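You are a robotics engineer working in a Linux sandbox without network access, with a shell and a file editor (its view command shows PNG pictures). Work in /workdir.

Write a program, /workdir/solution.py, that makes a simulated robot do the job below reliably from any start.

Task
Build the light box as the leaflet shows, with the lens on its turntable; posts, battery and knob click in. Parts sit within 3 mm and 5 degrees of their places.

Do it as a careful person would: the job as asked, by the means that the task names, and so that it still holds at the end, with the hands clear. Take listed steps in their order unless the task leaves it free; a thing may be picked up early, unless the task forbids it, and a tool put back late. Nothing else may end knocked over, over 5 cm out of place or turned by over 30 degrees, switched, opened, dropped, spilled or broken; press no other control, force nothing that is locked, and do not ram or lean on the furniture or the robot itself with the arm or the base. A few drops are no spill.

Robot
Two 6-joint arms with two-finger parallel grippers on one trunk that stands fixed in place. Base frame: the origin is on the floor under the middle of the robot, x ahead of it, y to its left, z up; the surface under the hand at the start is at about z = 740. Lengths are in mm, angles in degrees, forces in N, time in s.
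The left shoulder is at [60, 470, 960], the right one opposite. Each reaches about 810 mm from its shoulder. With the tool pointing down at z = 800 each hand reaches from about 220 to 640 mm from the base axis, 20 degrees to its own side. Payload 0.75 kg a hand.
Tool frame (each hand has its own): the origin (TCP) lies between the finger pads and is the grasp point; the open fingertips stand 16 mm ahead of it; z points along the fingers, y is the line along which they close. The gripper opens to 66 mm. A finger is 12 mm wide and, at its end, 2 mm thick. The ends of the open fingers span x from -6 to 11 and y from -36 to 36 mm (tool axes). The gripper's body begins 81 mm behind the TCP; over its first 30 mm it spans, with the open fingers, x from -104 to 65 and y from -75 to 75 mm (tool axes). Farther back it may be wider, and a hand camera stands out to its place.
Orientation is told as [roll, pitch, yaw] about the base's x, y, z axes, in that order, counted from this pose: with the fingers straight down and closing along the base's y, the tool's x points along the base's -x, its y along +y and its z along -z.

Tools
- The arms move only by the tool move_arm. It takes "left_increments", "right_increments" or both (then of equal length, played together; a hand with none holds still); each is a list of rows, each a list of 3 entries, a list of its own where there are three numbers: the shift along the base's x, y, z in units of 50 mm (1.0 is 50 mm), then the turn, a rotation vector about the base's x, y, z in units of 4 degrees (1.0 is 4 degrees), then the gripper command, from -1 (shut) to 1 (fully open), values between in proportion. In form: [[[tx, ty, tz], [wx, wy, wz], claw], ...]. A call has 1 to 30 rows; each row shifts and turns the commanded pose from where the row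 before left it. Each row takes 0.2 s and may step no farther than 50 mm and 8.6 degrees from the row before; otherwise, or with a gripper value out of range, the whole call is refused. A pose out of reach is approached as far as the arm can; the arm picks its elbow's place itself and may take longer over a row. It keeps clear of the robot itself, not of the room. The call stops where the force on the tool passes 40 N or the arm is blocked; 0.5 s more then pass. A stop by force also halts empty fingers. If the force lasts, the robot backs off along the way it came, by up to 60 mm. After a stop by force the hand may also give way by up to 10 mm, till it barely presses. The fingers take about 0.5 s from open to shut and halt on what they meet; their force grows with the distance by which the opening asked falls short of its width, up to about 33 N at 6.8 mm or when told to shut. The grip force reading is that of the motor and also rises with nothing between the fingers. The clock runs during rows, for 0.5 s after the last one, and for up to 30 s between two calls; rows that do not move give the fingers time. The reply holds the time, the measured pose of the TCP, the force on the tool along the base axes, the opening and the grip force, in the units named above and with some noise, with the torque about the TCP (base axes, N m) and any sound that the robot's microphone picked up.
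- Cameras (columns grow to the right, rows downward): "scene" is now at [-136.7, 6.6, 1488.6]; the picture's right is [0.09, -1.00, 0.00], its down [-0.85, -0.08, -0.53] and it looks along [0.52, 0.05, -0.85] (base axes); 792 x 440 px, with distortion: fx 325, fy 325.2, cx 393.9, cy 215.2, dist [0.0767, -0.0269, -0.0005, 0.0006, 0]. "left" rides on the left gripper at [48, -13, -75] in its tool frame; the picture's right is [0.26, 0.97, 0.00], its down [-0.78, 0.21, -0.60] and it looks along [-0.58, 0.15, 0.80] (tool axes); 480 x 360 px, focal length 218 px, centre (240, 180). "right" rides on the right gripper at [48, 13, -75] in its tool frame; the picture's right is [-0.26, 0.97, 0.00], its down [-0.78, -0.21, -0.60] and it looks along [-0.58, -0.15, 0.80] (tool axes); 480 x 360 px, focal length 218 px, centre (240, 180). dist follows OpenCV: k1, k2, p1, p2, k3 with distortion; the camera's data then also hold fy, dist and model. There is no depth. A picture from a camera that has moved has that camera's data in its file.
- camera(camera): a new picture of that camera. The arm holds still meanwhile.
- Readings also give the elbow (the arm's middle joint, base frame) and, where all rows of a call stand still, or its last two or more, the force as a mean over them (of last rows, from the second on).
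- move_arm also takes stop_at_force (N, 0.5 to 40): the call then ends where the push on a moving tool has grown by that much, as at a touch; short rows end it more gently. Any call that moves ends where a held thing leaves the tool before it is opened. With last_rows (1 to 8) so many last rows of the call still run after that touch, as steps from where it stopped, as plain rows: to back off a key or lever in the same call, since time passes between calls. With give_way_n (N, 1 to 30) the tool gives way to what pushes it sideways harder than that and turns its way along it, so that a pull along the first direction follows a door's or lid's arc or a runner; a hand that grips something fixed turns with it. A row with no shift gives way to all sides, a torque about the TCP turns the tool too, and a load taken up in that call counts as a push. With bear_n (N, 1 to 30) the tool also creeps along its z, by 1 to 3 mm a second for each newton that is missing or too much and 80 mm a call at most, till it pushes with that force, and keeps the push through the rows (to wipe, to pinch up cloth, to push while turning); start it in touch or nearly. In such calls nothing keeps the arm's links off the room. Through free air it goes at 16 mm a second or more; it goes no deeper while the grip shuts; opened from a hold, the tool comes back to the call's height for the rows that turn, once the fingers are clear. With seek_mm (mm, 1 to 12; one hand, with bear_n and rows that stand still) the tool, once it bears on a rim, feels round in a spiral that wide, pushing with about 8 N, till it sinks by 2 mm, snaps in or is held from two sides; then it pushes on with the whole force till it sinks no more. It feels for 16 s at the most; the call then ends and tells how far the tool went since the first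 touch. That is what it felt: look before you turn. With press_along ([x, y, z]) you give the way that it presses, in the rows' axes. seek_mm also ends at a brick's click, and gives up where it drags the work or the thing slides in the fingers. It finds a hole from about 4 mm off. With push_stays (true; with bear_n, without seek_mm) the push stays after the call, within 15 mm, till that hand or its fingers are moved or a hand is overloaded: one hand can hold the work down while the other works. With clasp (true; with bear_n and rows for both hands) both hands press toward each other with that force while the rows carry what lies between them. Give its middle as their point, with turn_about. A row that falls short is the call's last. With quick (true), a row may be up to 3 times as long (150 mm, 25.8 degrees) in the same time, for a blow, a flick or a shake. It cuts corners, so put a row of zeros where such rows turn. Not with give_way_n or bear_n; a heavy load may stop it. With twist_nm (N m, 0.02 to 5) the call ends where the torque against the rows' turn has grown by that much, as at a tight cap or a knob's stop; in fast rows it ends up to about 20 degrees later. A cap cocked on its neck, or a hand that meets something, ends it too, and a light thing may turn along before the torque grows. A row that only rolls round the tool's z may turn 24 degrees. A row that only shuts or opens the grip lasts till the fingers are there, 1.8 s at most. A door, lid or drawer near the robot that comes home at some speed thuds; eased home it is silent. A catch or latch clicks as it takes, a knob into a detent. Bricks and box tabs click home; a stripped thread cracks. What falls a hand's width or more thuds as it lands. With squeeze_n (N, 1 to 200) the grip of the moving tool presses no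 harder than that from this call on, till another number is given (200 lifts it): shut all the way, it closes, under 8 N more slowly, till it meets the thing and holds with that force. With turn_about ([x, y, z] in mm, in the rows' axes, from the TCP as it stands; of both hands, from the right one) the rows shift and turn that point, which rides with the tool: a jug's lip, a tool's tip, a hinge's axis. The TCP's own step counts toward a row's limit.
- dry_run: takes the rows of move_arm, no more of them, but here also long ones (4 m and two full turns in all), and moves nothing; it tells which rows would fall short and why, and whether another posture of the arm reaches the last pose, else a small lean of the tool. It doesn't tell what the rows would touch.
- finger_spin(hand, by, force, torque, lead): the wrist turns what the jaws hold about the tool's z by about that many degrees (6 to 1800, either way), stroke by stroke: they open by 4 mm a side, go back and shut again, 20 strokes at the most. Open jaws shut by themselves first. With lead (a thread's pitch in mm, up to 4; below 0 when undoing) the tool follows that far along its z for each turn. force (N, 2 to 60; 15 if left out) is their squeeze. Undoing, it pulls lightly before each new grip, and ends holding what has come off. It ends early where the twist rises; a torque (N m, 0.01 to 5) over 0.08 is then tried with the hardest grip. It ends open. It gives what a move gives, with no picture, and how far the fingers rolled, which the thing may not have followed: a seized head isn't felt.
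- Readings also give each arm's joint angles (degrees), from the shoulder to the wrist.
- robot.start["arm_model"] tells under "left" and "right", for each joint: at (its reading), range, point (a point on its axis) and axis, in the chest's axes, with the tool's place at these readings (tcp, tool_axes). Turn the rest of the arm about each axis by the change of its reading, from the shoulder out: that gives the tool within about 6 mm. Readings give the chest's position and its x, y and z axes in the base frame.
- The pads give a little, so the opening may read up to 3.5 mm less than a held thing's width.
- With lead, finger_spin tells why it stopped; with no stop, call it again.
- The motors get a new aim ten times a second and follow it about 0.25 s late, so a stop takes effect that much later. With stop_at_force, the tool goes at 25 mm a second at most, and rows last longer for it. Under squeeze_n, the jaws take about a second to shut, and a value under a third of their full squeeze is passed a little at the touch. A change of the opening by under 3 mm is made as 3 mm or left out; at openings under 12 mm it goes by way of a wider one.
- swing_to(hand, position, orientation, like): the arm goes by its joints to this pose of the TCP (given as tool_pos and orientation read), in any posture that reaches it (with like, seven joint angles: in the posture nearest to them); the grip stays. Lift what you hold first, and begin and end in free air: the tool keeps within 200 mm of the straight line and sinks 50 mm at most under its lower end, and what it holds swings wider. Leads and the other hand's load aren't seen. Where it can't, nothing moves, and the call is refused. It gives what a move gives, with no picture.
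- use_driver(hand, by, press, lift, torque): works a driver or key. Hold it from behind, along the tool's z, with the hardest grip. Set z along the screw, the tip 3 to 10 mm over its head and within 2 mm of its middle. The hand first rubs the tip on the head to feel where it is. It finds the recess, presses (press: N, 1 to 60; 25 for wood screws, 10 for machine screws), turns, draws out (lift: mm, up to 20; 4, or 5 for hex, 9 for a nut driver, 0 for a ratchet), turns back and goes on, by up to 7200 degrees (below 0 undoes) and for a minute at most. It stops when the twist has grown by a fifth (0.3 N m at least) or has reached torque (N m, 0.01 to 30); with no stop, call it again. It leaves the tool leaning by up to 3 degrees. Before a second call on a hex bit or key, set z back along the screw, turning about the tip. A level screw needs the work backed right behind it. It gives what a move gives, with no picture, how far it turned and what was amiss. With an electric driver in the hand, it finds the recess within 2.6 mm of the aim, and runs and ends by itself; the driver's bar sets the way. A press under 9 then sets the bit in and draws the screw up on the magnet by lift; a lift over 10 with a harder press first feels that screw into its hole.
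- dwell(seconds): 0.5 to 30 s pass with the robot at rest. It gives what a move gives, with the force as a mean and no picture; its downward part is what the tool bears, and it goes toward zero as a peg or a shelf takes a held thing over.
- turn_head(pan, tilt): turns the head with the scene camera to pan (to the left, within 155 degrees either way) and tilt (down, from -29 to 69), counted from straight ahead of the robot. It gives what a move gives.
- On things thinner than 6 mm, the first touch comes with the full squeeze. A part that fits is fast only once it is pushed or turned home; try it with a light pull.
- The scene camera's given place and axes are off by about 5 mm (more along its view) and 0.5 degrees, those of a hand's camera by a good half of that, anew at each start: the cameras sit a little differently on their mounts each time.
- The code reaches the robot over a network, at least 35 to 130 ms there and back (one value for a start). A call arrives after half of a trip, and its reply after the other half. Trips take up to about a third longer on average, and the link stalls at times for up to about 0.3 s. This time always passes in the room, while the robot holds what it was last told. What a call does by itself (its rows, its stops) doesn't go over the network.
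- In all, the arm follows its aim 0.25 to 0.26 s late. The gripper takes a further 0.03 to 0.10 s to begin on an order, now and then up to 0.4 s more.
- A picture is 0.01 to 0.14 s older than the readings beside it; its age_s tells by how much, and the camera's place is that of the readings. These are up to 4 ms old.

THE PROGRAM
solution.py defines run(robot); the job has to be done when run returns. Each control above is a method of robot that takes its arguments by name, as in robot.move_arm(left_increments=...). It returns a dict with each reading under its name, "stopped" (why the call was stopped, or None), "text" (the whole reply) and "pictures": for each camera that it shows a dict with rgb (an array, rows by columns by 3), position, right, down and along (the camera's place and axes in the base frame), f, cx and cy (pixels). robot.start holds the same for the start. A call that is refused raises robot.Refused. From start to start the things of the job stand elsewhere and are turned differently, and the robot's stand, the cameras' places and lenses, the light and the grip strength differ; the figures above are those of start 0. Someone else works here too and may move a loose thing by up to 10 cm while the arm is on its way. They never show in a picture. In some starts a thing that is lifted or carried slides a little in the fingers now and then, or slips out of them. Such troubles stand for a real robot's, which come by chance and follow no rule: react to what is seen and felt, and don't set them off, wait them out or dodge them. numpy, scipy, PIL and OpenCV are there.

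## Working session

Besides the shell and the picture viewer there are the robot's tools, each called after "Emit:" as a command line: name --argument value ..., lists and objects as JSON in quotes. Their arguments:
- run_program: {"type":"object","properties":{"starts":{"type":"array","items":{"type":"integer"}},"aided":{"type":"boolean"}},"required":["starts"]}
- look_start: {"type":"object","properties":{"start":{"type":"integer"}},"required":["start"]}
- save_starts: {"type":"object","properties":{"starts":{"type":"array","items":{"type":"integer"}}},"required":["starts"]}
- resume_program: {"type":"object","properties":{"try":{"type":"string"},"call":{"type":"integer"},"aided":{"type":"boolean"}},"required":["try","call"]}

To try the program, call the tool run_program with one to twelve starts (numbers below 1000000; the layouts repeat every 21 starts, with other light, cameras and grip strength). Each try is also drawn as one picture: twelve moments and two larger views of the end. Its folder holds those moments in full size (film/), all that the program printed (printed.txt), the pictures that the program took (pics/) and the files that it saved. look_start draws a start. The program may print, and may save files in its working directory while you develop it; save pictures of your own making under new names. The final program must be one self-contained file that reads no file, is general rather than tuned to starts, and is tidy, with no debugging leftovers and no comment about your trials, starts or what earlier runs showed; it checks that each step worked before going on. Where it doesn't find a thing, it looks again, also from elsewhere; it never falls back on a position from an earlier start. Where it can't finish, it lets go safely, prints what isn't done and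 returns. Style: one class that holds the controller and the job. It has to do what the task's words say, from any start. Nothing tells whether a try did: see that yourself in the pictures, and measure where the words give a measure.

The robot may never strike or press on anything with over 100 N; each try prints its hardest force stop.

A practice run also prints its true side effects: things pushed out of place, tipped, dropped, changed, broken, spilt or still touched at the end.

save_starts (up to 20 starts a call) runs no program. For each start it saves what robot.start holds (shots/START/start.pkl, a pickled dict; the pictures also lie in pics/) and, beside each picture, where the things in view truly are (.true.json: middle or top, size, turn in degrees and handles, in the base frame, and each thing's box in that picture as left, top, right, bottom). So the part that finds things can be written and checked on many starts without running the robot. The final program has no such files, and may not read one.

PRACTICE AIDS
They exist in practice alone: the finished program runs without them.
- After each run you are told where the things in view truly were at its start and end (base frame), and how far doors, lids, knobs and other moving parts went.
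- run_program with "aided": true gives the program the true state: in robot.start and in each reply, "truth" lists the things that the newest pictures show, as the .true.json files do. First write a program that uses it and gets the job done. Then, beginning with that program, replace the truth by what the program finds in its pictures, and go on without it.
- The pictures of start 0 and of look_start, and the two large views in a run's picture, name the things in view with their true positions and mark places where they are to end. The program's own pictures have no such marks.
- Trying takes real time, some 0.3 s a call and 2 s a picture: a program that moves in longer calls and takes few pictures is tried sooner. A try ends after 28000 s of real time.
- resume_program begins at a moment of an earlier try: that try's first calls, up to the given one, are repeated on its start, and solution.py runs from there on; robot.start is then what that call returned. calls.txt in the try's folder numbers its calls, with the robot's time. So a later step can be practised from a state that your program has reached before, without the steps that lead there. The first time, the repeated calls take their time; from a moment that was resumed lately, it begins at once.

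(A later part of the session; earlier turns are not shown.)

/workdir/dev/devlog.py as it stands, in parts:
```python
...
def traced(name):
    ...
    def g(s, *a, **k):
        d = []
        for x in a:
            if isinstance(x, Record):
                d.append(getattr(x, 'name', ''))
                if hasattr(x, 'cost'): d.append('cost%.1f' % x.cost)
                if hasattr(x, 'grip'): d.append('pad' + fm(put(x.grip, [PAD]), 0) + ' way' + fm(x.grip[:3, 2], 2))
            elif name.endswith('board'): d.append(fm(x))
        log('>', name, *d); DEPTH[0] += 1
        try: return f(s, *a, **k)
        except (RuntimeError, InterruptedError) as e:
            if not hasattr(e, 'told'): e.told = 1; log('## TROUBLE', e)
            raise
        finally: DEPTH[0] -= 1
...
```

Emit:
run_program --starts '[85,86,88,89,91,92,95,97,99,100,102,104]' --aided true

```text
start 85: the program ran to its end; ended at 1700 s after 1101 calls; force stops 0; side effects: lb side1 is still touched; picture: runs/023_start85/film.png
truly, at the start (base frame, mm): backdrop panel middle [550.0, 185.0, 819.0], turned 0.0 degrees; diffuser panel middle [550.0, 245.0, 819.0], turned 0.0 degrees; diffuser panel middle [550.0, 305.0, 819.0], turned 0.0 degrees; turntable middle [313.0, -122.0, 756.0], turned -176.0 degrees; red ringed lens middle [355.0, -346.0, 771.0], turned -68.0 degrees; top rail middle [550.0, -220.0, 759.0], turned -90.0 degrees; light bar middle [550.0, -325.0, 754.0], turned 0.0 degrees; top rail middle [550.0, -270.0, 759.0], turned -90.0 degrees; light bar middle [529.0, -430.0, 752.0], turned 13.0 degrees; grooved post middle [385.0, 150.0, 833.0], turned -90.0 degrees; grooved post middle [385.0, 210.0, 833.0], turned -90.0 degrees; grooved post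 middle [385.0, 270.0, 833.0], turned -90.0 degrees; grooved post middle [385.0, 330.0, 833.0], turned -90.0 degrees; lamp battery middle [671.0, -165.0, 761.0], turned 55.0 degrees; dimmer knob middle [613.0, 149.0, 757.0], turned 41.0 degrees; light box deck middle [490.0, -38.0, 764.0], turned -90.0 degrees
truly, at the end (base frame, mm): backdrop panel middle [553.0, -14.0, 838.0], turned -90.0 degrees; diffuser panel middle [457.0, -108.0, 838.0], turned 180.0 degrees; diffuser panel middle [460.0, 81.0, 990.0], turned 0.0 degrees; turntable middle [457.0, -13.0, 782.0], turned 77.0 degrees; red ringed lens middle [457.0, -11.0, 817.0], turned -53.0 degrees; top rail middle [550.0, -220.0, 759.0], turned -90.0 degrees; light bar middle [550.0, -325.0, 754.0], turned 0.0 degrees; top rail middle [550.0, -270.0, 759.0], turned -90.0 degrees; light bar middle [529.0, -431.0, 752.0], turned 13.0 degrees; grooved post middle [553.0, -108.0, 838.0], turned 179.0 degrees; grooved post middle [553.0, 82.0, 838.0], turned -180.0 degrees; grooved post middle [363.0, -108.0, 838.0], turned 91.0 degrees; grooved post middle [363.0, 82.0, 838.0], turned 179.0 degrees; lamp battery middle [494.0, -146.0, 788.0], turned -90.0 degrees; dimmer knob middle [445.0, -147.0, 779.0], turned -28.0 degrees; light box deck middle [458.0, -35.0, 764.0], turned -90.0 degrees

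start 86: the program ran to its end; ended at 1602 s after 929 calls; force stops 0; side effects: none; picture: runs/023_start86/film.png
truly, at the start (base frame, mm): backdrop panel middle [550.0, 135.0, 819.0], turned 0.0 degrees; diffuser panel middle [550.0, 195.0, 819.0], turned 0.0 degrees; diffuser panel middle [550.0, 255.0, 819.0], turned 0.0 degrees; turntable middle [320.0, -270.0, 757.0], turned -148.0 degrees; red ringed lens middle [365.0, -383.0, 771.0], turned -2.0 degrees; top rail middle [550.0, -270.0, 759.0], turned -90.0 degrees; light bar middle [564.0, -389.0, 754.0], turned 179.0 degrees; top rail middle [550.0, -320.0, 759.0], turned -90.0 degrees; light bar middle [550.0, -430.0, 754.0], turned 0.0 degrees; grooved post middle [385.0, 100.0, 833.0], turned -90.0 degrees; grooved post middle [385.0, 160.0, 833.0], turned -90.0 degrees; grooved post middle [385.0, 220.0, 833.0], turned -90.0 degrees; grooved post middle [385.0, 280.0, 833.0], turned -90.0 degrees; lamp battery middle [644.0, -47.0, 761.0], turned -18.0 degrees; dimmer knob middle [645.0, 48.0, 757.0], turned -162.0 degrees; light box deck middle [490.0, -87.0, 764.0], turned -90.0 degrees
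truly, at the end (base frame, mm): backdrop panel middle [545.0, -65.0, 838.0], turned -86.0 degrees; diffuser panel middle [458.0, -168.0, 838.0], turned -176.0 degrees; diffuser panel middle [443.0, 22.0, 838.0], turned 4.0 degrees; turntable middle [449.0, -73.0, 782.0], turned -27.0 degrees; red ringed lens middle [450.0, -72.0, 817.0], turned 33.0 degrees; top rail middle [457.0, -167.0, 922.0], turned -86.0 degrees; light bar middle [400.0, -77.0, 929.0], turned -86.0 degrees; top rail middle [444.0, 22.0, 922.0], turned -86.0 degrees; light bar middle [501.0, -68.0, 929.0], turned 94.0 degrees; grooved post middle [551.0, -161.0, 838.0], turned -177.0 degrees; grooved post middle [348.0, 15.0, 838.0], turned -86.0 degrees; grooved post middle [362.0, -174.0, 838.0], turned -86.0 degrees; grooved post middle [538.0, 29.0, 838.0], turned 4.0 degrees; blue plug middle [599.0, 410.0, 746.0], turned -90.0 degrees; red plug middle [599.0, 450.0, 746.0], turned -90.0 degrees; white plug middle [600.0, -530.0, 745.0], turned -90.0 degrees

start 88: the program ran to its end; ended at 1700 s after 1101 calls; force stops 0; side effects: lb side1 is still touched; picture: runs/023_start88/film.png
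truly, at the start (base frame, mm): backdrop panel middle [550.0, 235.0, 819.0], turned 0.0 degrees; diffuser panel middle [550.0, 295.0, 819.0], turned 0.0 degrees; diffuser panel middle [550.0, 355.0, 819.0], turned 0.0 degrees; turntable middle [315.0, -114.0, 756.0], turned 103.0 degrees; red ringed lens middle [396.0, -350.0, 771.0], turned 37.0 degrees; top rail middle [550.0, -170.0, 759.0], turned -90.0 degrees; light bar middle [522.0, -276.0, 754.0], turned 179.0 degrees; top rail middle [556.0, -207.0, 759.0], turned 93.0 degrees; light bar middle [610.0, -354.0, 754.0], turned -177.0 degrees; grooved post middle [385.0, 200.0, 833.0], turned -90.0 degrees; grooved post middle [385.0, 260.0, 833.0], turned -90.0 degrees; grooved post middle [385.0, 320.0, 833.0], turned -90.0 degrees; grooved post middle [385.0, 380.0, 833.0], turned -90.0 degrees; lamp battery middle [641.0, 36.0, 761.0], turned -170.0 degrees; light box work board middle [510.0, 35.0, 759.0], turned -90.0 degrees; light box deck middle [490.0, 13.0, 764.0], turned -90.0 degrees
truly, at the end (base frame, mm): backdrop panel middle [551.0, 40.0, 838.0], turned -88.0 degrees; diffuser panel middle [461.0, -58.0, 838.0], turned 2.0 degrees; diffuser panel middle [454.0, 132.0, 977.0], turned 2.0 degrees; turntable middle [456.0, 38.0, 782.0], turned 84.0 degrees; red ringed lens middle [457.0, 39.0, 817.0], turned 10.0 degrees; top rail middle [550.0, -170.0, 759.0], turned -90.0 degrees; light bar middle [522.0, -276.0, 754.0], turned 179.0 degrees; top rail middle [556.0, -207.0, 759.0], turned 93.0 degrees; light bar middle [610.0, -354.0, 754.0], turned -177.0 degrees; grooved post middle [549.0, 136.0, 838.0], turned -177.0 degrees; grooved post middle [365.0, -60.0, 838.0], turned -179.0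 degrees; grooved post middle [359.0, 130.0, 838.0], turned -178.0 degrees; grooved post middle [555.0, -54.0, 838.0], turned -88.0 degrees; lamp battery middle [498.0, -94.0, 788.0], turned -88.0 degrees; light box deck middle [458.0, 15.0, 764.0], turned -88.0 degrees; light box work board middle [510.0, 35.0, 759.0], turned -90.0 degrees

start 89: the program ran to its end; ended at 1608 s after 1101 calls; force stops 0; side effects: none; picture: runs/023_start89/film.png
truly, at the start (base frame, mm): backdrop panel middle [500.0, 235.0, 819.0], turned 0.0 degrees; diffuser panel middle [500.0, 295.0, 819.0], turned 0.0 degrees; diffuser panel middle [500.0, 355.0, 819.0], turned 0.0 degrees; turntable middle [297.0, -231.0, 760.0], turned 139.0 degrees; red ringed lens middle [315.0, -356.0, 771.0], turned -56.0 degrees; top rail middle [500.0, -170.0, 759.0], turned -90.0 degrees; light bar middle [500.0, -275.0, 754.0], turned 0.0 degrees; top rail middle [500.0, -220.0, 759.0], turned -90.0 degrees; light bar middle [518.0, -353.0, 754.0], turned 19.0 degrees; grooved post middle [335.0, 200.0, 833.0], turned -90.0 degrees; grooved post middle [335.0, 260.0, 833.0], turned -90.0 degrees; grooved post middle [335.0, 320.0, 833.0], turned -90.0 degrees; grooved post middle [335.0, 380.0, 833.0], turned -90.0 degrees; lamp battery middle [608.0, -84.0, 761.0], turned -110.0 degrees; dimmer knob middle [589.0, 19.0, 757.0], turned -51.0 degrees; light box deck middle [440.0, 12.0, 764.0], turned -90.0 degrees
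truly, at the end (base frame, mm): backdrop panel middle [538.0, 33.0, 838.0], turned -92.0 degrees; diffuser panel middle [440.0, -58.0, 838.0], turned -2.0 degrees; diffuser panel middle [446.0, 133.0, 838.0], turned -2.0 degrees; turntable middle [444.0, 38.0, 782.0], turned -164.0 degrees; red ringed lens middle [444.0, 37.0, 817.0], turned 32.0 degrees; top rail middle [434.0, 114.0, 781.0], turned 88.0 degrees; light bar middle [500.0, -275.0, 754.0], turned 0.0 degrees; top rail middle [492.0, 68.0, 852.0], turned -101.0 degrees; light bar middle [518.0, -353.0, 754.0], turned 19.0 degrees; grooved post middle [534.0, -61.0, 838.0], turned 178.0 degrees; grooved post middle [542.0, 129.0, 838.0], turned 178.0 degrees; grooved post middle [344.0, -54.0, 838.0], turned 177.0 degrees; grooved post middle [352.0, 136.0, 838.0], turned 177.0 degrees; lamp battery middle [475.0, -97.0, 788.0], turned -92.0 degrees; dimmer knob middle [426.0, -96.0, 779.0], turned -68.0 degrees; light box deck middle [442.0, 15.0, 764.0], turned -92.0 degrees

start 91: the program ran to its end; ended at 1686 s after 1101 calls; force stops 0; side effects: none; picture: runs/023_start91/film.png
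truly, at the start (base frame, mm): backdrop panel middle [600.0, 185.0, 819.0], turned 0.0 degrees; diffuser panel middle [600.0, 245.0, 819.0], turned 0.0 degrees; diffuser panel middle [600.0, 305.0, 819.0], turned 0.0 degrees; turntable middle [403.0, -263.0, 760.0], turned 62.0 degrees; red ringed lens middle [410.0, -361.0, 771.0], turned 75.0 degrees; top rail middle [600.0, -220.0, 759.0], turned -90.0 degrees; light bar middle [600.0, -325.0, 754.0], turned 0.0 degrees; top rail middle [616.0, -270.0, 759.0], turned 99.0 degrees; light bar middle [600.0, -380.0, 754.0], turned 0.0 degrees; grooved post middle [435.0, 150.0, 833.0], turned -90.0 degrees; grooved post middle [435.0, 210.0, 833.0], turned -90.0 degrees; grooved post middle [435.0, 270.0, 833.0], turned -90.0 degrees; grooved post middle [435.0, 330.0, 833.0], turned -90.0 degrees; lamp battery middle [694.0, -160.0, 761.0], turned 137.0 degrees; dimmer knob middle [704.0, 151.0, 757.0], turned -156.0 degrees; light box deck middle [540.0, -38.0, 764.0], turned -90.0 degrees
truly, at the end (base frame, mm): backdrop panel middle [550.0, 7.0, 838.0], turned -81.0 degrees; diffuser panel middle [442.0, 86.0, 838.0], turned 9.0 degrees; diffuser panel middle [472.0, -101.0, 838.0], turned -171.0 degrees; turntable middle [457.0, -7.0, 782.0], turned 141.0 degrees; red ringed lens middle [457.0, -6.0, 817.0], turned 113.0 degrees; top rail middle [442.0, 87.0, 922.0], turned -82.0 degrees; light bar middle [506.0, 2.0, 929.0], turned 98.0 degrees; top rail middle [471.0, -101.0, 922.0], turned 99.0 degrees; light bar middle [600.0, -380.0, 754.0], turned 0.0 degrees; grooved post middle [565.0, -86.0, 838.0], turned -82.0 degrees; grooved post middle [348.0, 72.0, 838.0], turned -171.0 degrees; grooved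 post middle [377.0, -116.0, 838.0], turned -80.0 degrees; grooved post middle [536.0, 102.0, 838.0], turned 8.0 degrees; lamp battery middle [514.0, -133.0, 788.0], turned -81.0 degrees; white plug middle [650.0, -480.0, 745.0], turned -90.0 degrees; green plug middle [647.0, -514.0, 746.0], turned -90.0 degrees

start 92: the program ran to its end; ended at 1471 s after 828 calls; force stops 0; side effects: none; picture: runs/023_start92/film.png
truly, at the start (base frame, mm): backdrop panel middle [500.0, 85.0, 819.0], turned 0.0 degrees; diffuser panel middle [500.0, 145.0, 819.0], turned 0.0 degrees; diffuser panel middle [500.0, 205.0, 819.0], turned 0.0 degrees; turntable middle [302.0, -333.0, 760.0], turned -37.0 degrees; red ringed lens middle [344.0, -479.0, 771.0], turned 72.0 degrees; top rail middle [500.0, -320.0, 759.0], turned -90.0 degrees; light bar middle [500.0, -425.0, 754.0], turned 0.0 degrees; top rail middle [500.0, -370.0, 759.0], turned -90.0 degrees; light bar middle [512.0, -483.0, 754.0], turned -1.0 degrees; grooved post middle [335.0, 50.0, 833.0], turned -90.0 degrees; grooved post middle [335.0, 110.0, 833.0], turned -90.0 degrees; grooved post middle [335.0, 170.0, 833.0], turned -90.0 degrees; grooved post middle [335.0, 230.0, 833.0], turned -90.0 degrees; lamp battery middle [585.0, -155.0, 761.0], turned -106.0 degrees; light box work board middle [460.0, -115.0, 759.0], turned -90.0 degrees; light box deck middle [440.0, -137.0, 764.0], turned -90.0 degrees
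truly, at the end (base frame, mm): backdrop panel middle [540.0, -99.0, 838.0], turned -95.0 degrees; diffuser panel middle [436.0, -184.0, 838.0], turned 175.0 degrees; diffuser panel middle [454.0, 5.0, 838.0], turned 174.0 degrees; turntable middle [444.0, -90.0, 782.0], turned -28.0 degrees; red ringed lens middle [445.0, -90.0, 817.0], turned 111.0 degrees; top rail middle [435.0, -184.0, 922.0], turned -96.0 degrees; light bar middle [495.0, -93.0, 929.0], turned 85.0 degrees; top rail middle [453.0, 5.0, 922.0], turned 85.0 degrees; light bar middle [395.0, -86.0, 929.0], turned 85.0 degrees; grooved post middle [530.0, -194.0, 838.0], turned 173.0 degrees; grooved post middle [548.0, -5.0, 838.0], turned 175.0 degrees; grooved post middle [341.0, -175.0, 838.0], turned -96.0 degrees; grooved post middle [359.0, 14.0, 838.0], turned 174.0 degrees; lamp battery middle [468.0, -226.0, 788.0], turned -96.0 degrees; dimmer knob middle [419.0, -222.0, 779.0], turned -62.0 degrees; red plug middle [549.0, 400.0, 746.0], turned -90.0 degrees

start 95: the program ran to its end; ended at 1548 s after 1101 calls; force stops 0; side effects: lb side0 is still touched; picture: runs/023_start95/film.png
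truly, at the start (base frame, mm): backdrop panel middle [550.0, 135.0, 819.0], turned 0.0 degrees; diffuser panel middle [550.0, 195.0, 819.0], turned 0.0 degrees; diffuser panel middle [550.0, 255.0, 819.0], turned 0.0 degrees; turntable middle [323.0, -245.0, 758.0], turned 173.0 degrees; red ringed lens middle [385.0, -365.0, 771.0], turned -90.0 degrees; top rail middle [550.0, -270.0, 759.0], turned -90.0 degrees; light bar middle [550.0, -375.0, 754.0], turned 0.0 degrees; top rail middle [550.0, -320.0, 759.0], turned -90.0 degrees; light bar middle [550.0, -430.0, 754.0], turned 0.0 degrees; grooved post middle [385.0, 100.0, 833.0], turned -90.0 degrees; grooved post middle [385.0, 160.0, 833.0], turned -90.0 degrees; grooved post middle [385.0, 220.0, 833.0], turned -90.0 degrees; grooved post middle [385.0, 280.0, 833.0], turned -90.0 degrees; lamp battery middle [645.0, -129.0, 761.0], turned 6.0 degrees; dimmer knob middle [707.0, -302.0, 749.0], turned -64.0 degrees; light box deck middle [490.0, -88.0, 764.0], turned -90.0 degrees
truly, at the end (base frame, mm): backdrop panel middle [540.0, -44.0, 838.0], turned -84.0 degrees; diffuser panel middle [435.0, 39.0, 983.0], turned 7.0 degrees; diffuser panel middle [456.0, -150.0, 838.0], turned -174.0 degrees; turntable middle [446.0, -55.0, 782.0], turned 100.0 degrees; red ringed lens middle [444.0, -55.0, 817.0], turned -54.0 degrees; top rail middle [550.0, -270.0, 759.0], turned -90.0 degrees; light bar middle [550.0, -375.0, 754.0], turned 0.0 degrees; top rail middle [550.0, -320.0, 759.0], turned -90.0 degrees; light bar middle [550.0, -430.0, 754.0], turned 0.0 degrees; grooved post middle [550.0, -139.0, 838.0], turned -174.0 degrees; grooved post middle [529.0, 50.0, 838.0], turned -175.0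 degrees; grooved post middle [341.0, 30.0, 838.0], turned -174.0 degrees; grooved post middle [361.0, -159.0, 838.0], turned -83.0 degrees; lamp battery middle [496.0, -183.0, 788.0], turned -84.0 degrees; dimmer knob middle [448.0, -189.0, 779.0], turned -73.0 degrees; light box deck middle [448.0, -77.0, 764.0], turned -84.0 degrees

start 97: the program ran to its end; ended at 1592 s after 976 calls; force stops 0; side effects: none; picture: runs/023_start97/film.png
truly, at the start (base frame, mm): backdrop panel middle [550.0, 135.0, 819.0], turned 0.0 degrees; diffuser panel middle [550.0, 195.0, 819.0], turned 0.0 degrees; diffuser panel middle [550.0, 255.0, 819.0], turned 0.0 degrees; turntable middle [321.0, -216.0, 757.0], turned -98.0 degrees; red ringed lens middle [385.0, -365.0, 771.0], turned -90.0 degrees; top rail middle [550.0, -270.0, 759.0], turned -90.0 degrees; light bar middle [550.0, -375.0, 754.0], turned 0.0 degrees; top rail middle [550.0, -320.0, 759.0], turned -90.0 degrees; light bar middle [411.0, -461.0, 754.0], turned 7.0 degrees; grooved post middle [385.0, 100.0, 833.0], turned -90.0 degrees; grooved post middle [385.0, 160.0, 833.0], turned -90.0 degrees; grooved post middle [385.0, 220.0, 833.0], turned -90.0 degrees; grooved post middle [385.0, 280.0, 833.0], turned -90.0 degrees; lamp battery middle [654.0, 37.0, 761.0], turned -87.0 degrees; dimmer knob middle [560.0, 89.0, 757.0], turned -167.0 degrees; light box work board middle [510.0, -65.0, 759.0], turned -90.0 degrees
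truly, at the end (base frame, mm): backdrop panel middle [554.0, -61.0, 838.0], turned -86.0 degrees; diffuser panel middle [465.0, -163.0, 838.0], turned -175.0 degrees; diffuser panel middle [450.0, 27.0, 838.0], turned 4.0 degrees; turntable middle [459.0, -68.0, 782.0], turned 109.0 degrees; red ringed lens middle [459.0, -68.0, 817.0], turned -55.0 degrees; top rail middle [452.0, 28.0, 922.0], turned -86.0 degrees; light bar middle [409.0, -71.0, 929.0], turned 94.0 degrees; top rail middle [466.0, -162.0, 922.0], turned -86.0 degrees; light bar middle [508.0, -64.0, 929.0], turned -86.0 degrees; grooved post middle [561.0, -155.0, 838.0], turned -175.0 degrees; grooved post middle [546.0, 35.0, 838.0], turned -175.0 degrees; grooved post middle [356.0, 20.0, 838.0], turned -175.0 degrees; grooved post middle [371.0, -170.0, 838.0], turned -85.0 degrees; dimmer knob middle [457.0, -202.0, 779.0], turned -113.0 degrees; white plug middle [600.0, -530.0, 745.0], turned -90.0 degrees; blue plug middle [600.0, 410.0, 746.0], turned -90.0 degrees

start 99: the program ran to its end; ended at 1620 s after 1101 calls; force stops 0; side effects: lb lamp0 is still touched; picture: runs/023_start99/film.png
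truly, at the start (base frame, mm): backdrop panel middle [550.0, 135.0, 819.0], turned 0.0 degrees; diffuser panel middle [550.0, 195.0, 819.0], turned 0.0 degrees; diffuser panel middle [550.0, 255.0, 819.0], turned 0.0 degrees; turntable middle [317.0, -107.0, 757.0], turned -163.0 degrees; red ringed lens middle [381.0, -452.0, 771.0], turned 173.0 degrees; top rail middle [550.0, -270.0, 759.0], turned -90.0 degrees; light bar middle [550.0, -375.0, 754.0], turned 0.0 degrees; top rail middle [550.0, -320.0, 759.0], turned -90.0 degrees; light bar middle [550.0, -430.0, 754.0], turned 0.0 degrees; grooved post middle [385.0, 100.0, 833.0], turned -90.0 degrees; grooved post middle [385.0, 160.0, 833.0], turned -90.0 degrees; grooved post middle [385.0, 220.0, 833.0], turned -90.0 degrees; grooved post middle [385.0, 280.0, 833.0], turned -90.0 degrees; lamp battery middle [658.0, -195.0, 761.0], turned 122.0 degrees; dimmer knob middle [625.0, 81.0, 757.0], turned -180.0 degrees; light box deck middle [490.0, -87.0, 764.0], turned -90.0 degrees
truly, at the end (base frame, mm): backdrop panel middle [550.0, -48.0, 838.0], turned -81.0 degrees; diffuser panel middle [442.0, 32.0, 838.0], turned 9.0 degrees; diffuser panel middle [471.0, -156.0, 838.0], turned -172.0 degrees; turntable middle [456.0, -62.0, 782.0], turned 121.0 degrees; red ringed lens middle [457.0, -62.0, 817.0], turned -148.0 degrees; top rail middle [443.0, 33.0, 922.0], turned -82.0 degrees; light bar middle [406.0, -69.0, 929.0], turned 98.0 degrees; top rail middle [469.0, -155.0, 922.0], turned -82.0 degrees; light bar middle [505.0, -54.0, 929.0], turned -82.0 degrees; grooved post middle [564.0, -142.0, 838.0], turned -172.0 degrees; grooved post middle [536.0, 46.0, 838.0], turned -172.0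 degrees; grooved post middle [348.0, 18.0, 838.0], turned -171.0 degrees; grooved post middle [376.0, -169.0, 838.0], turned -81.0 degrees; light box deck middle [459.0, -84.0, 764.0], turned -82.0 degrees; light box work board middle [510.0, -65.0, 759.0], turned -90.0 degrees; light box leaflet middle [832.0, -7.0, 873.0], turned -88.0 degrees

start 100: the program ran to its end; ended at 1905 s after 1083 calls; force stops 0; side effects: lb rail1 is still touched; picture: runs/023_start100/film.png
truly, at the start (base frame, mm): backdrop panel middle [600.0, 185.0, 819.0], turned 0.0 degrees; diffuser panel middle [600.0, 245.0, 819.0], turned 0.0 degrees; diffuser panel middle [600.0, 305.0, 819.0], turned 0.0 degrees; turntable middle [362.0, -71.0, 756.0], turned -167.0 degrees; red ringed lens middle [417.0, -325.0, 771.0], turned 118.0 degrees; top rail middle [600.0, -220.0, 759.0], turned -90.0 degrees; light bar middle [600.0, -325.0, 754.0], turned 0.0 degrees; top rail middle [600.0, -270.0, 759.0], turned -90.0 degrees; light bar middle [642.0, -402.0, 754.0], turned -23.0 degrees; grooved post middle [435.0, 150.0, 833.0], turned -90.0 degrees; grooved post middle [435.0, 210.0, 833.0], turned -90.0 degrees; grooved post middle [435.0, 270.0, 833.0], turned -90.0 degrees; grooved post middle [435.0, 330.0, 833.0], turned -90.0 degrees; lamp battery middle [697.0, -132.0, 761.0], turned 90.0 degrees; dimmer knob middle [687.0, 92.0, 757.0], turned -148.0 degrees; light box deck middle [540.0, -37.0, 764.0], turned -90.0 degrees
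truly, at the end (base frame, mm): backdrop panel middle [567.0, -10.0, 838.0], turned -88.0 degrees; diffuser panel middle [470.0, 84.0, 838.0], turned 2.0 degrees; diffuser panel middle [475.0, -107.0, 838.0], turned -178.0 degrees; turntable middle [471.0, -12.0, 782.0], turned -123.0 degrees; red ringed lens middle [470.0, -11.0, 817.0], turned 177.0 degrees; top rail middle [403.0, 172.0, 763.0], turned 99.0 degrees; light bar middle [600.0, -325.0, 754.0], turned 0.0 degrees; top rail middle [474.0, -107.0, 950.0], turned -88.0 degrees; light bar middle [642.0, -402.0, 754.0], turned -23.0 degrees; grooved post middle [569.0, -104.0, 838.0], turned 90.0 degrees; grooved post middle [374.0, 81.0, 838.0], turned 1.0 degrees; grooved post middle [379.0, -109.0, 838.0], turned -88.0 degrees; grooved post middle [564.0, 86.0, 838.0], turned 1.0 degrees; lamp battery middle [512.0, -143.0, 788.0], turned -88.0 degrees; dimmer knob middle [463.0, -146.0, 779.0], turned -82.0 degrees; light box deck middle [472.0, -34.0, 764.0], turned -88.0 degrees

start 102: the program ran to its end; ended at 968 s after 462 calls; force stops 1, the hardest at 40 N; side effects: none; picture: runs/023_start102/film.png
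truly, at the start (base frame, mm): backdrop panel middle [500.0, 185.0, 819.0], turned 0.0 degrees; diffuser panel middle [500.0, 245.0, 819.0], turned 0.0 degrees; diffuser panel middle [500.0, 305.0, 819.0], turned 0.0 degrees; turntable middle [287.0, -282.0, 760.0], turned -45.0 degrees; red ringed lens middle [331.0, -386.0, 771.0], turned 41.0 degrees; top rail middle [500.0, -220.0, 759.0], turned -90.0 degrees; light bar middle [500.0, -325.0, 754.0], turned 0.0 degrees; top rail middle [500.0, -270.0, 759.0], turned -90.0 degrees; light bar middle [551.0, -376.0, 754.0], turned -2.0 degrees; grooved post middle [335.0, 150.0, 833.0], turned -90.0 degrees; grooved post middle [335.0, 210.0, 833.0], turned -90.0 degrees; grooved post middle [335.0, 270.0, 833.0], turned -90.0 degrees; grooved post middle [335.0, 330.0, 833.0], turned -90.0 degrees; lamp battery middle [606.0, 125.0, 761.0], turned -107.0 degrees; dimmer knob middle [580.0, -21.0, 757.0], turned 165.0 degrees; light box deck middle [440.0, -38.0, 764.0], turned -90.0 degrees
truly, at the end (base frame, mm): backdrop panel middle [500.0, 185.0, 819.0], turned 0.0 degrees; diffuser panel middle [500.0, 245.0, 819.0], turned 0.0 degrees; diffuser panel middle [500.0, 305.0, 819.0], turned 0.0 degrees; turntable middle [441.0, -14.0, 782.0], turned 32.0 degrees; red ringed lens middle [441.0, -14.0, 817.0], turned 117.0 degrees; top rail middle [500.0, -220.0, 759.0], turned -90.0 degrees; light bar middle [500.0, -325.0, 754.0], turned 0.0 degrees; top rail middle [500.0, -270.0, 759.0], turned -90.0 degrees; light bar middle [551.0, -376.0, 754.0], turned -2.0 degrees; grooved post middle [335.0, 150.0, 833.0], turned -91.0 degrees; grooved post middle [335.0, 210.0, 833.0], turned -90.0 degrees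; grooved post middle [335.0, 270.0, 833.0], turned -90.0 degrees; grooved post middle [335.0, 330.0, 833.0], turned -90.0 degrees; lamp battery middle [478.0, -148.0, 788.0], turned -89.0 degrees; dimmer knob middle [580.0, -21.0, 757.0], turned 165.0 degrees; white plug middle [550.0, -480.0, 745.0], turned -90.0 degrees

start 104: the program ran to its end; ended at 1694 s after 1096 calls; force stops 13, the hardest at 44 N; side effects: lb side0 is still touched; picture: runs/023_start104/film.png
truly, at the start (base frame, mm): backdrop panel middle [550.0, 35.0, 819.0], turned 0.0 degrees; diffuser panel middle [550.0, 95.0, 819.0], turned 0.0 degrees; diffuser panel middle [550.0, 155.0, 819.0], turned 0.0 degrees; turntable middle [320.0, -298.0, 757.0], turned 131.0 degrees; red ringed lens middle [395.0, -538.0, 771.0], turned -149.0 degrees; top rail middle [637.0, -284.0, 759.0], turned -180.0 degrees; light bar middle [550.0, -475.0, 754.0], turned 0.0 degrees; top rail middle [550.0, -420.0, 759.0], turned -90.0 degrees; light bar middle [550.0, -530.0, 754.0], turned 0.0 degrees; grooved post middle [385.0, 0.0, 833.0], turned -90.0 degrees; grooved post middle [385.0, 60.0, 833.0], turned -90.0 degrees; grooved post middle [385.0, 120.0, 833.0], turned -90.0 degrees; grooved post middle [385.0, 180.0, 833.0], turned -90.0 degrees; lamp battery middle [628.0, -37.0, 761.0], turned -154.0 degrees; dimmer knob middle [701.0, -393.0, 753.0], turned 42.0 degrees; light box deck middle [490.0, -187.0, 764.0], turned -90.0 degrees
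truly, at the end (base frame, mm): backdrop panel middle [557.0, -172.0, 838.0], turned 91.0 degrees; diffuser panel middle [461.0, -77.0, 916.0], turned 0.0 degrees; diffuser panel middle [465.0, -267.0, 838.0], turned -179.0 degrees; turntable middle [462.0, -173.0, 782.0], turned 176.0 degrees; red ringed lens middle [464.0, -172.0, 817.0], turned -103.0 degrees; top rail middle [636.0, -284.0, 759.0], turned -180.0 degrees; light bar middle [550.0, -476.0, 754.0], turned 0.0 degrees; top rail middle [550.0, -421.0, 759.0], turned -90.0 degrees; light bar middle [551.0, -531.0, 754.0], turned 0.0 degrees; grooved post middle [559.0, -267.0, 838.0], turned 179.0 degrees; grooved post middle [557.0, -77.0, 838.0], turned -178.0 degrees; grooved post middle [369.0, -269.0, 838.0], turned 91.0 degrees; lamp battery middle [501.0, -306.0, 788.0], turned -89.0 degrees; light box deck middle [463.0, -196.0, 764.0], turned -89.0 degrees; light box work board middle [509.0, -166.0, 759.0], turned -90.0 degrees; light box leaflet middle [852.0, -153.0, 873.0], turned -91.0 degrees
```

```bash
cd /workdir
for s in 85 86 88 89 91 92 95 97 99 100 102 104; do echo "== $s: $(grep '=====' runs/023_start$s/out.txt | awk '{printf "%s@%s ", $4,$1}')"; grep "##\|GUARD\|EXC\|Not done\|is built" runs/023_start$s/out.txt | cut -c1-110 | sed -E 's/ +/ /g; s/## TROUBLE//' | tr '\n' ';'; echo; done
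```

```text
== 85: 0@23 1@55 2@103 3@177 4@222 5@254 6@289 7@317 8@343 8@476 8@480 8@491 8@495 9@499 9@555 9@597 10@654 10@797 10@913 10@1030 10@1083 
 480 808  the backdrop is not where it was; 491 834  the backdrop is not where it was; 495 837  the backdrop is not where it was; 499 841  the backdrop is not where it was; 499 841 ## GAVE UP step;1101 1700 GUARD;
== 86: 0@20 1@49 2@94 2@150 2@150 2@150 2@150 3@150 4@256 5@288 6@319 7@351 8@377 8@426 9@490 10@571 10@611 11@710 11@751 12@786 13@836 14@872 
 150 292  the knob is out of reach; 150 292  the knob is out of reach; 150 292  the knob is out of reach; 150 292  the knob is out of reach; 150 292  the knob is out of reach; 150 292 ## GAVE UP step; 426 808  the left arm can't go straight there; 611 1104  the left arm can't go straight there;Not done: knob, diffuser.;
== 88: 0@21 1@52 2@100 3@145 3@271 4@319 5@347 6@377 7@401 7@404 8@437 9@481 9@527 9@532 9@671 9@798 10@944 10@1000 10@1094 
 404 745  the post is not where it was; 532 960  the diffuser is not where it was; 671 1146  the diffuser does not go in; 798 1295  the diffuser does not go in; 915 1436  the diffuser does not go in; 915 1436 ## GAVE UP step;1101 1700 GUARD;
== 89: 0@22 1@52 2@84 3@132 4@161 5@189 6@221 7@246 8@277 8@326 9@385 9@458 9@463 9@603 9@724 10@872 10@915 11@976 11@1046 11@1099 
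 463 755  the diffuser is not where it was; 603 924  the diffuser does not go in; 724 1053  the diffuser does not go in; 840 1194  the diffuser does not go in; 840 1194 ## GAVE UP step;1101 1608 GUARD;
== 91: 0@21 1@52 1@76 2@110 3@228 4@300 5@335 6@370 7@400 8@429 9@514 10@587 10@639 10@675 10@734 10@775 11@812 11@915 12@948 12@1013 13@1060 14@1097 
 76 133  the right arm was stopped: stopped in row 4 (right hand): the arm was blocked; the com;1101 1686 GUARD;
== 92: 0@18 1@46 2@79 3@163 3@169 3@179 3@190 4@237 5@271 6@302 7@331 8@358 9@435 10@491 10@539 10@583 10@618 10@627 11@677 12@715 13@744 14@781 9@819 9@819 9@819 9@819 9@819 
 169 329  the battery is not where it was; 179 344  the fingers met something on their way to the battery; 190 363  the fingers met something on their way to the battery; 618 1086  the right arm can't go straight there; 627 1113  the right arm can't go straight there; 677 1207 ## GAVE UP step; 819 1440 ## GAVE UP step;Not done: diffuser, diffuser.;
== 95: 0@21 1@51 1@76 2@119 3@148 4@198 5@231 6@257 7@294 8@347 8@430 8@441 9@504 9@614 9@682 9@719 10@818 10@863 10@951 
 76 134  the right arm was stopped: stopped in row 3 (right hand): the arm was blocked; the com; 441 679  the fingers did not close on the backdrop;1101 1548 GUARD;
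== 97: 0@22 1@54 1@108 2@134 3@250 4@334 5@367 6@401 7@436 7@445 8@478 8@533 8@537 8@550 8@558 9@571 9@636 9@706 10@764 11@809 12@849 13@877 14@912 9@970 9@970 9@970 9@970 9@970 10@970 10@970 10@970 10@970 10@970 
 445 793  the left arm was stopped: stopped in row 9 (left hand): the held thing left the tool; ; 537 945  the backdrop is not where it was; 550 967  the fingers did not close on the backdrop; 558 986  the backdrop is not where it was; 571 1007  the fingers did not close on the backdrop; 571 1007 ## GAVE UP step; 970 1575 ## GAVE UP step; 970 1575 ## GAVE UP step;Not done: backdrop, diffuser, diffuser.;
== 99: 0@21 1@62 2@112 3@190 4@241 5@301 6@330 7@362 8@392 8@477 8@532 8@542 8@642 9@651 10@728 10@777 10@851 10@908 11@979 12@1017 13@1045 14@1081 
 542 870  the fingers did not close on the backdrop; 651 1020  the fingers did not close on the backdrop; 651 1020 ## GAVE UP step;1101 1620 GUARD;
== 100: 0@23 1@53 2@104 3@195 3@207 3@215 3@259 3@326 4@426 5@469 6@498 7@528 8@554 8@606 8@608 8@630 8@632 9@632 9@708 9@747 9@815 10@867 11@928 12@999 12@1072 
 207 413  the right arm can't go straight there; 215 440  the right arm can't go straight there; 259 520  the right arm can't go straight there; 326 656  the right arm can't go straight there; 608 1146  the backdrop is not where it was; 630 1200  the fingers did not close on the backdrop; 632 1205 ## GAVE UP step;1072 1887  the right arm can't go straight there;1083 1905 GUARD;
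== 102: 0@21 0@72 1@109 1@140 2@166 2@174 2@182 2@190 2@198 3@206 3@316 3@321 3@393 3@419 4@434 4@443 4@443 4@443 4@443 
 174 354  the knob is not where it was; 182 372  the knob is not where it was; 190 390  the knob is not where it was; 198 408  the knob is not where it was; 206 427  the knob is not where it was; 206 427 ## GAVE UP step; 321 627  the battery is not where it was; 419 885  the battery is not to be found; 434 925  the right arm was stopped: stopped in row 6 (right hand): the force on the tool passed; 434 925 ## GAVE UP step; 443 938  no free way for the right arm; 443 938  no free way for the right arm; 443 938  no free way for the right arm; 443 938  no free way for the right arm; 443 938  no free way for the right arm; 443 938 ## GAVE UP step;Not done: knob, battery, post, post, post, post, backdrop, diffuser, diffuser, rail, rail, light bar, light ba;
== 104: 0@19 1@46 2@94 3@122 4@151 4@163 4@164 4@165 4@166 5@201 6@230 7@261 8@289 8@334 8@341 8@387 9@423 10@477 10@629 10@772 10@966 10@1048 
 163 285  the right arm was stopped: stopped in row 6 (right hand): the arm was blocked; the com; 164 288  the right arm was stopped: stopped in row 9 (right hand): the arm was blocked; the com; 165 290  the right arm was stopped: stopped in row 8 (right hand): the arm was blocked; the com; 166 292  the right arm was stopped: stopped in row 4 (right hand): the held thing left the tool; 341 598  the right arm was stopped: stopped in row 6 (right hand): the held thing left the tool; 629 1021  the diffuser does not go in; 772 1216  the diffuser does not go in; 966 1494  the diffuser does not go in;1048 1622  the left arm was stopped: stopped in row 10 (left hand): the arm was blocked; the comm;1092 1683  the left arm was stopped: stopped in row 10 (left hand): the arm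 was blocked; the comm;1092 1683 ## GAVE UP step;1093 1686  the left arm was stopped: stopped in row 7 (left hand): the arm was blocked; the co;1094 1688  the left arm was stopped: stopped in row 7 (left hand): the arm was blocked; the co;1094 1688 ## GAVE UP g;1095 1691  the left arm was stopped: stopped in row 6 (left hand): the force on the tool passe;1096 1694 GUARD;
```

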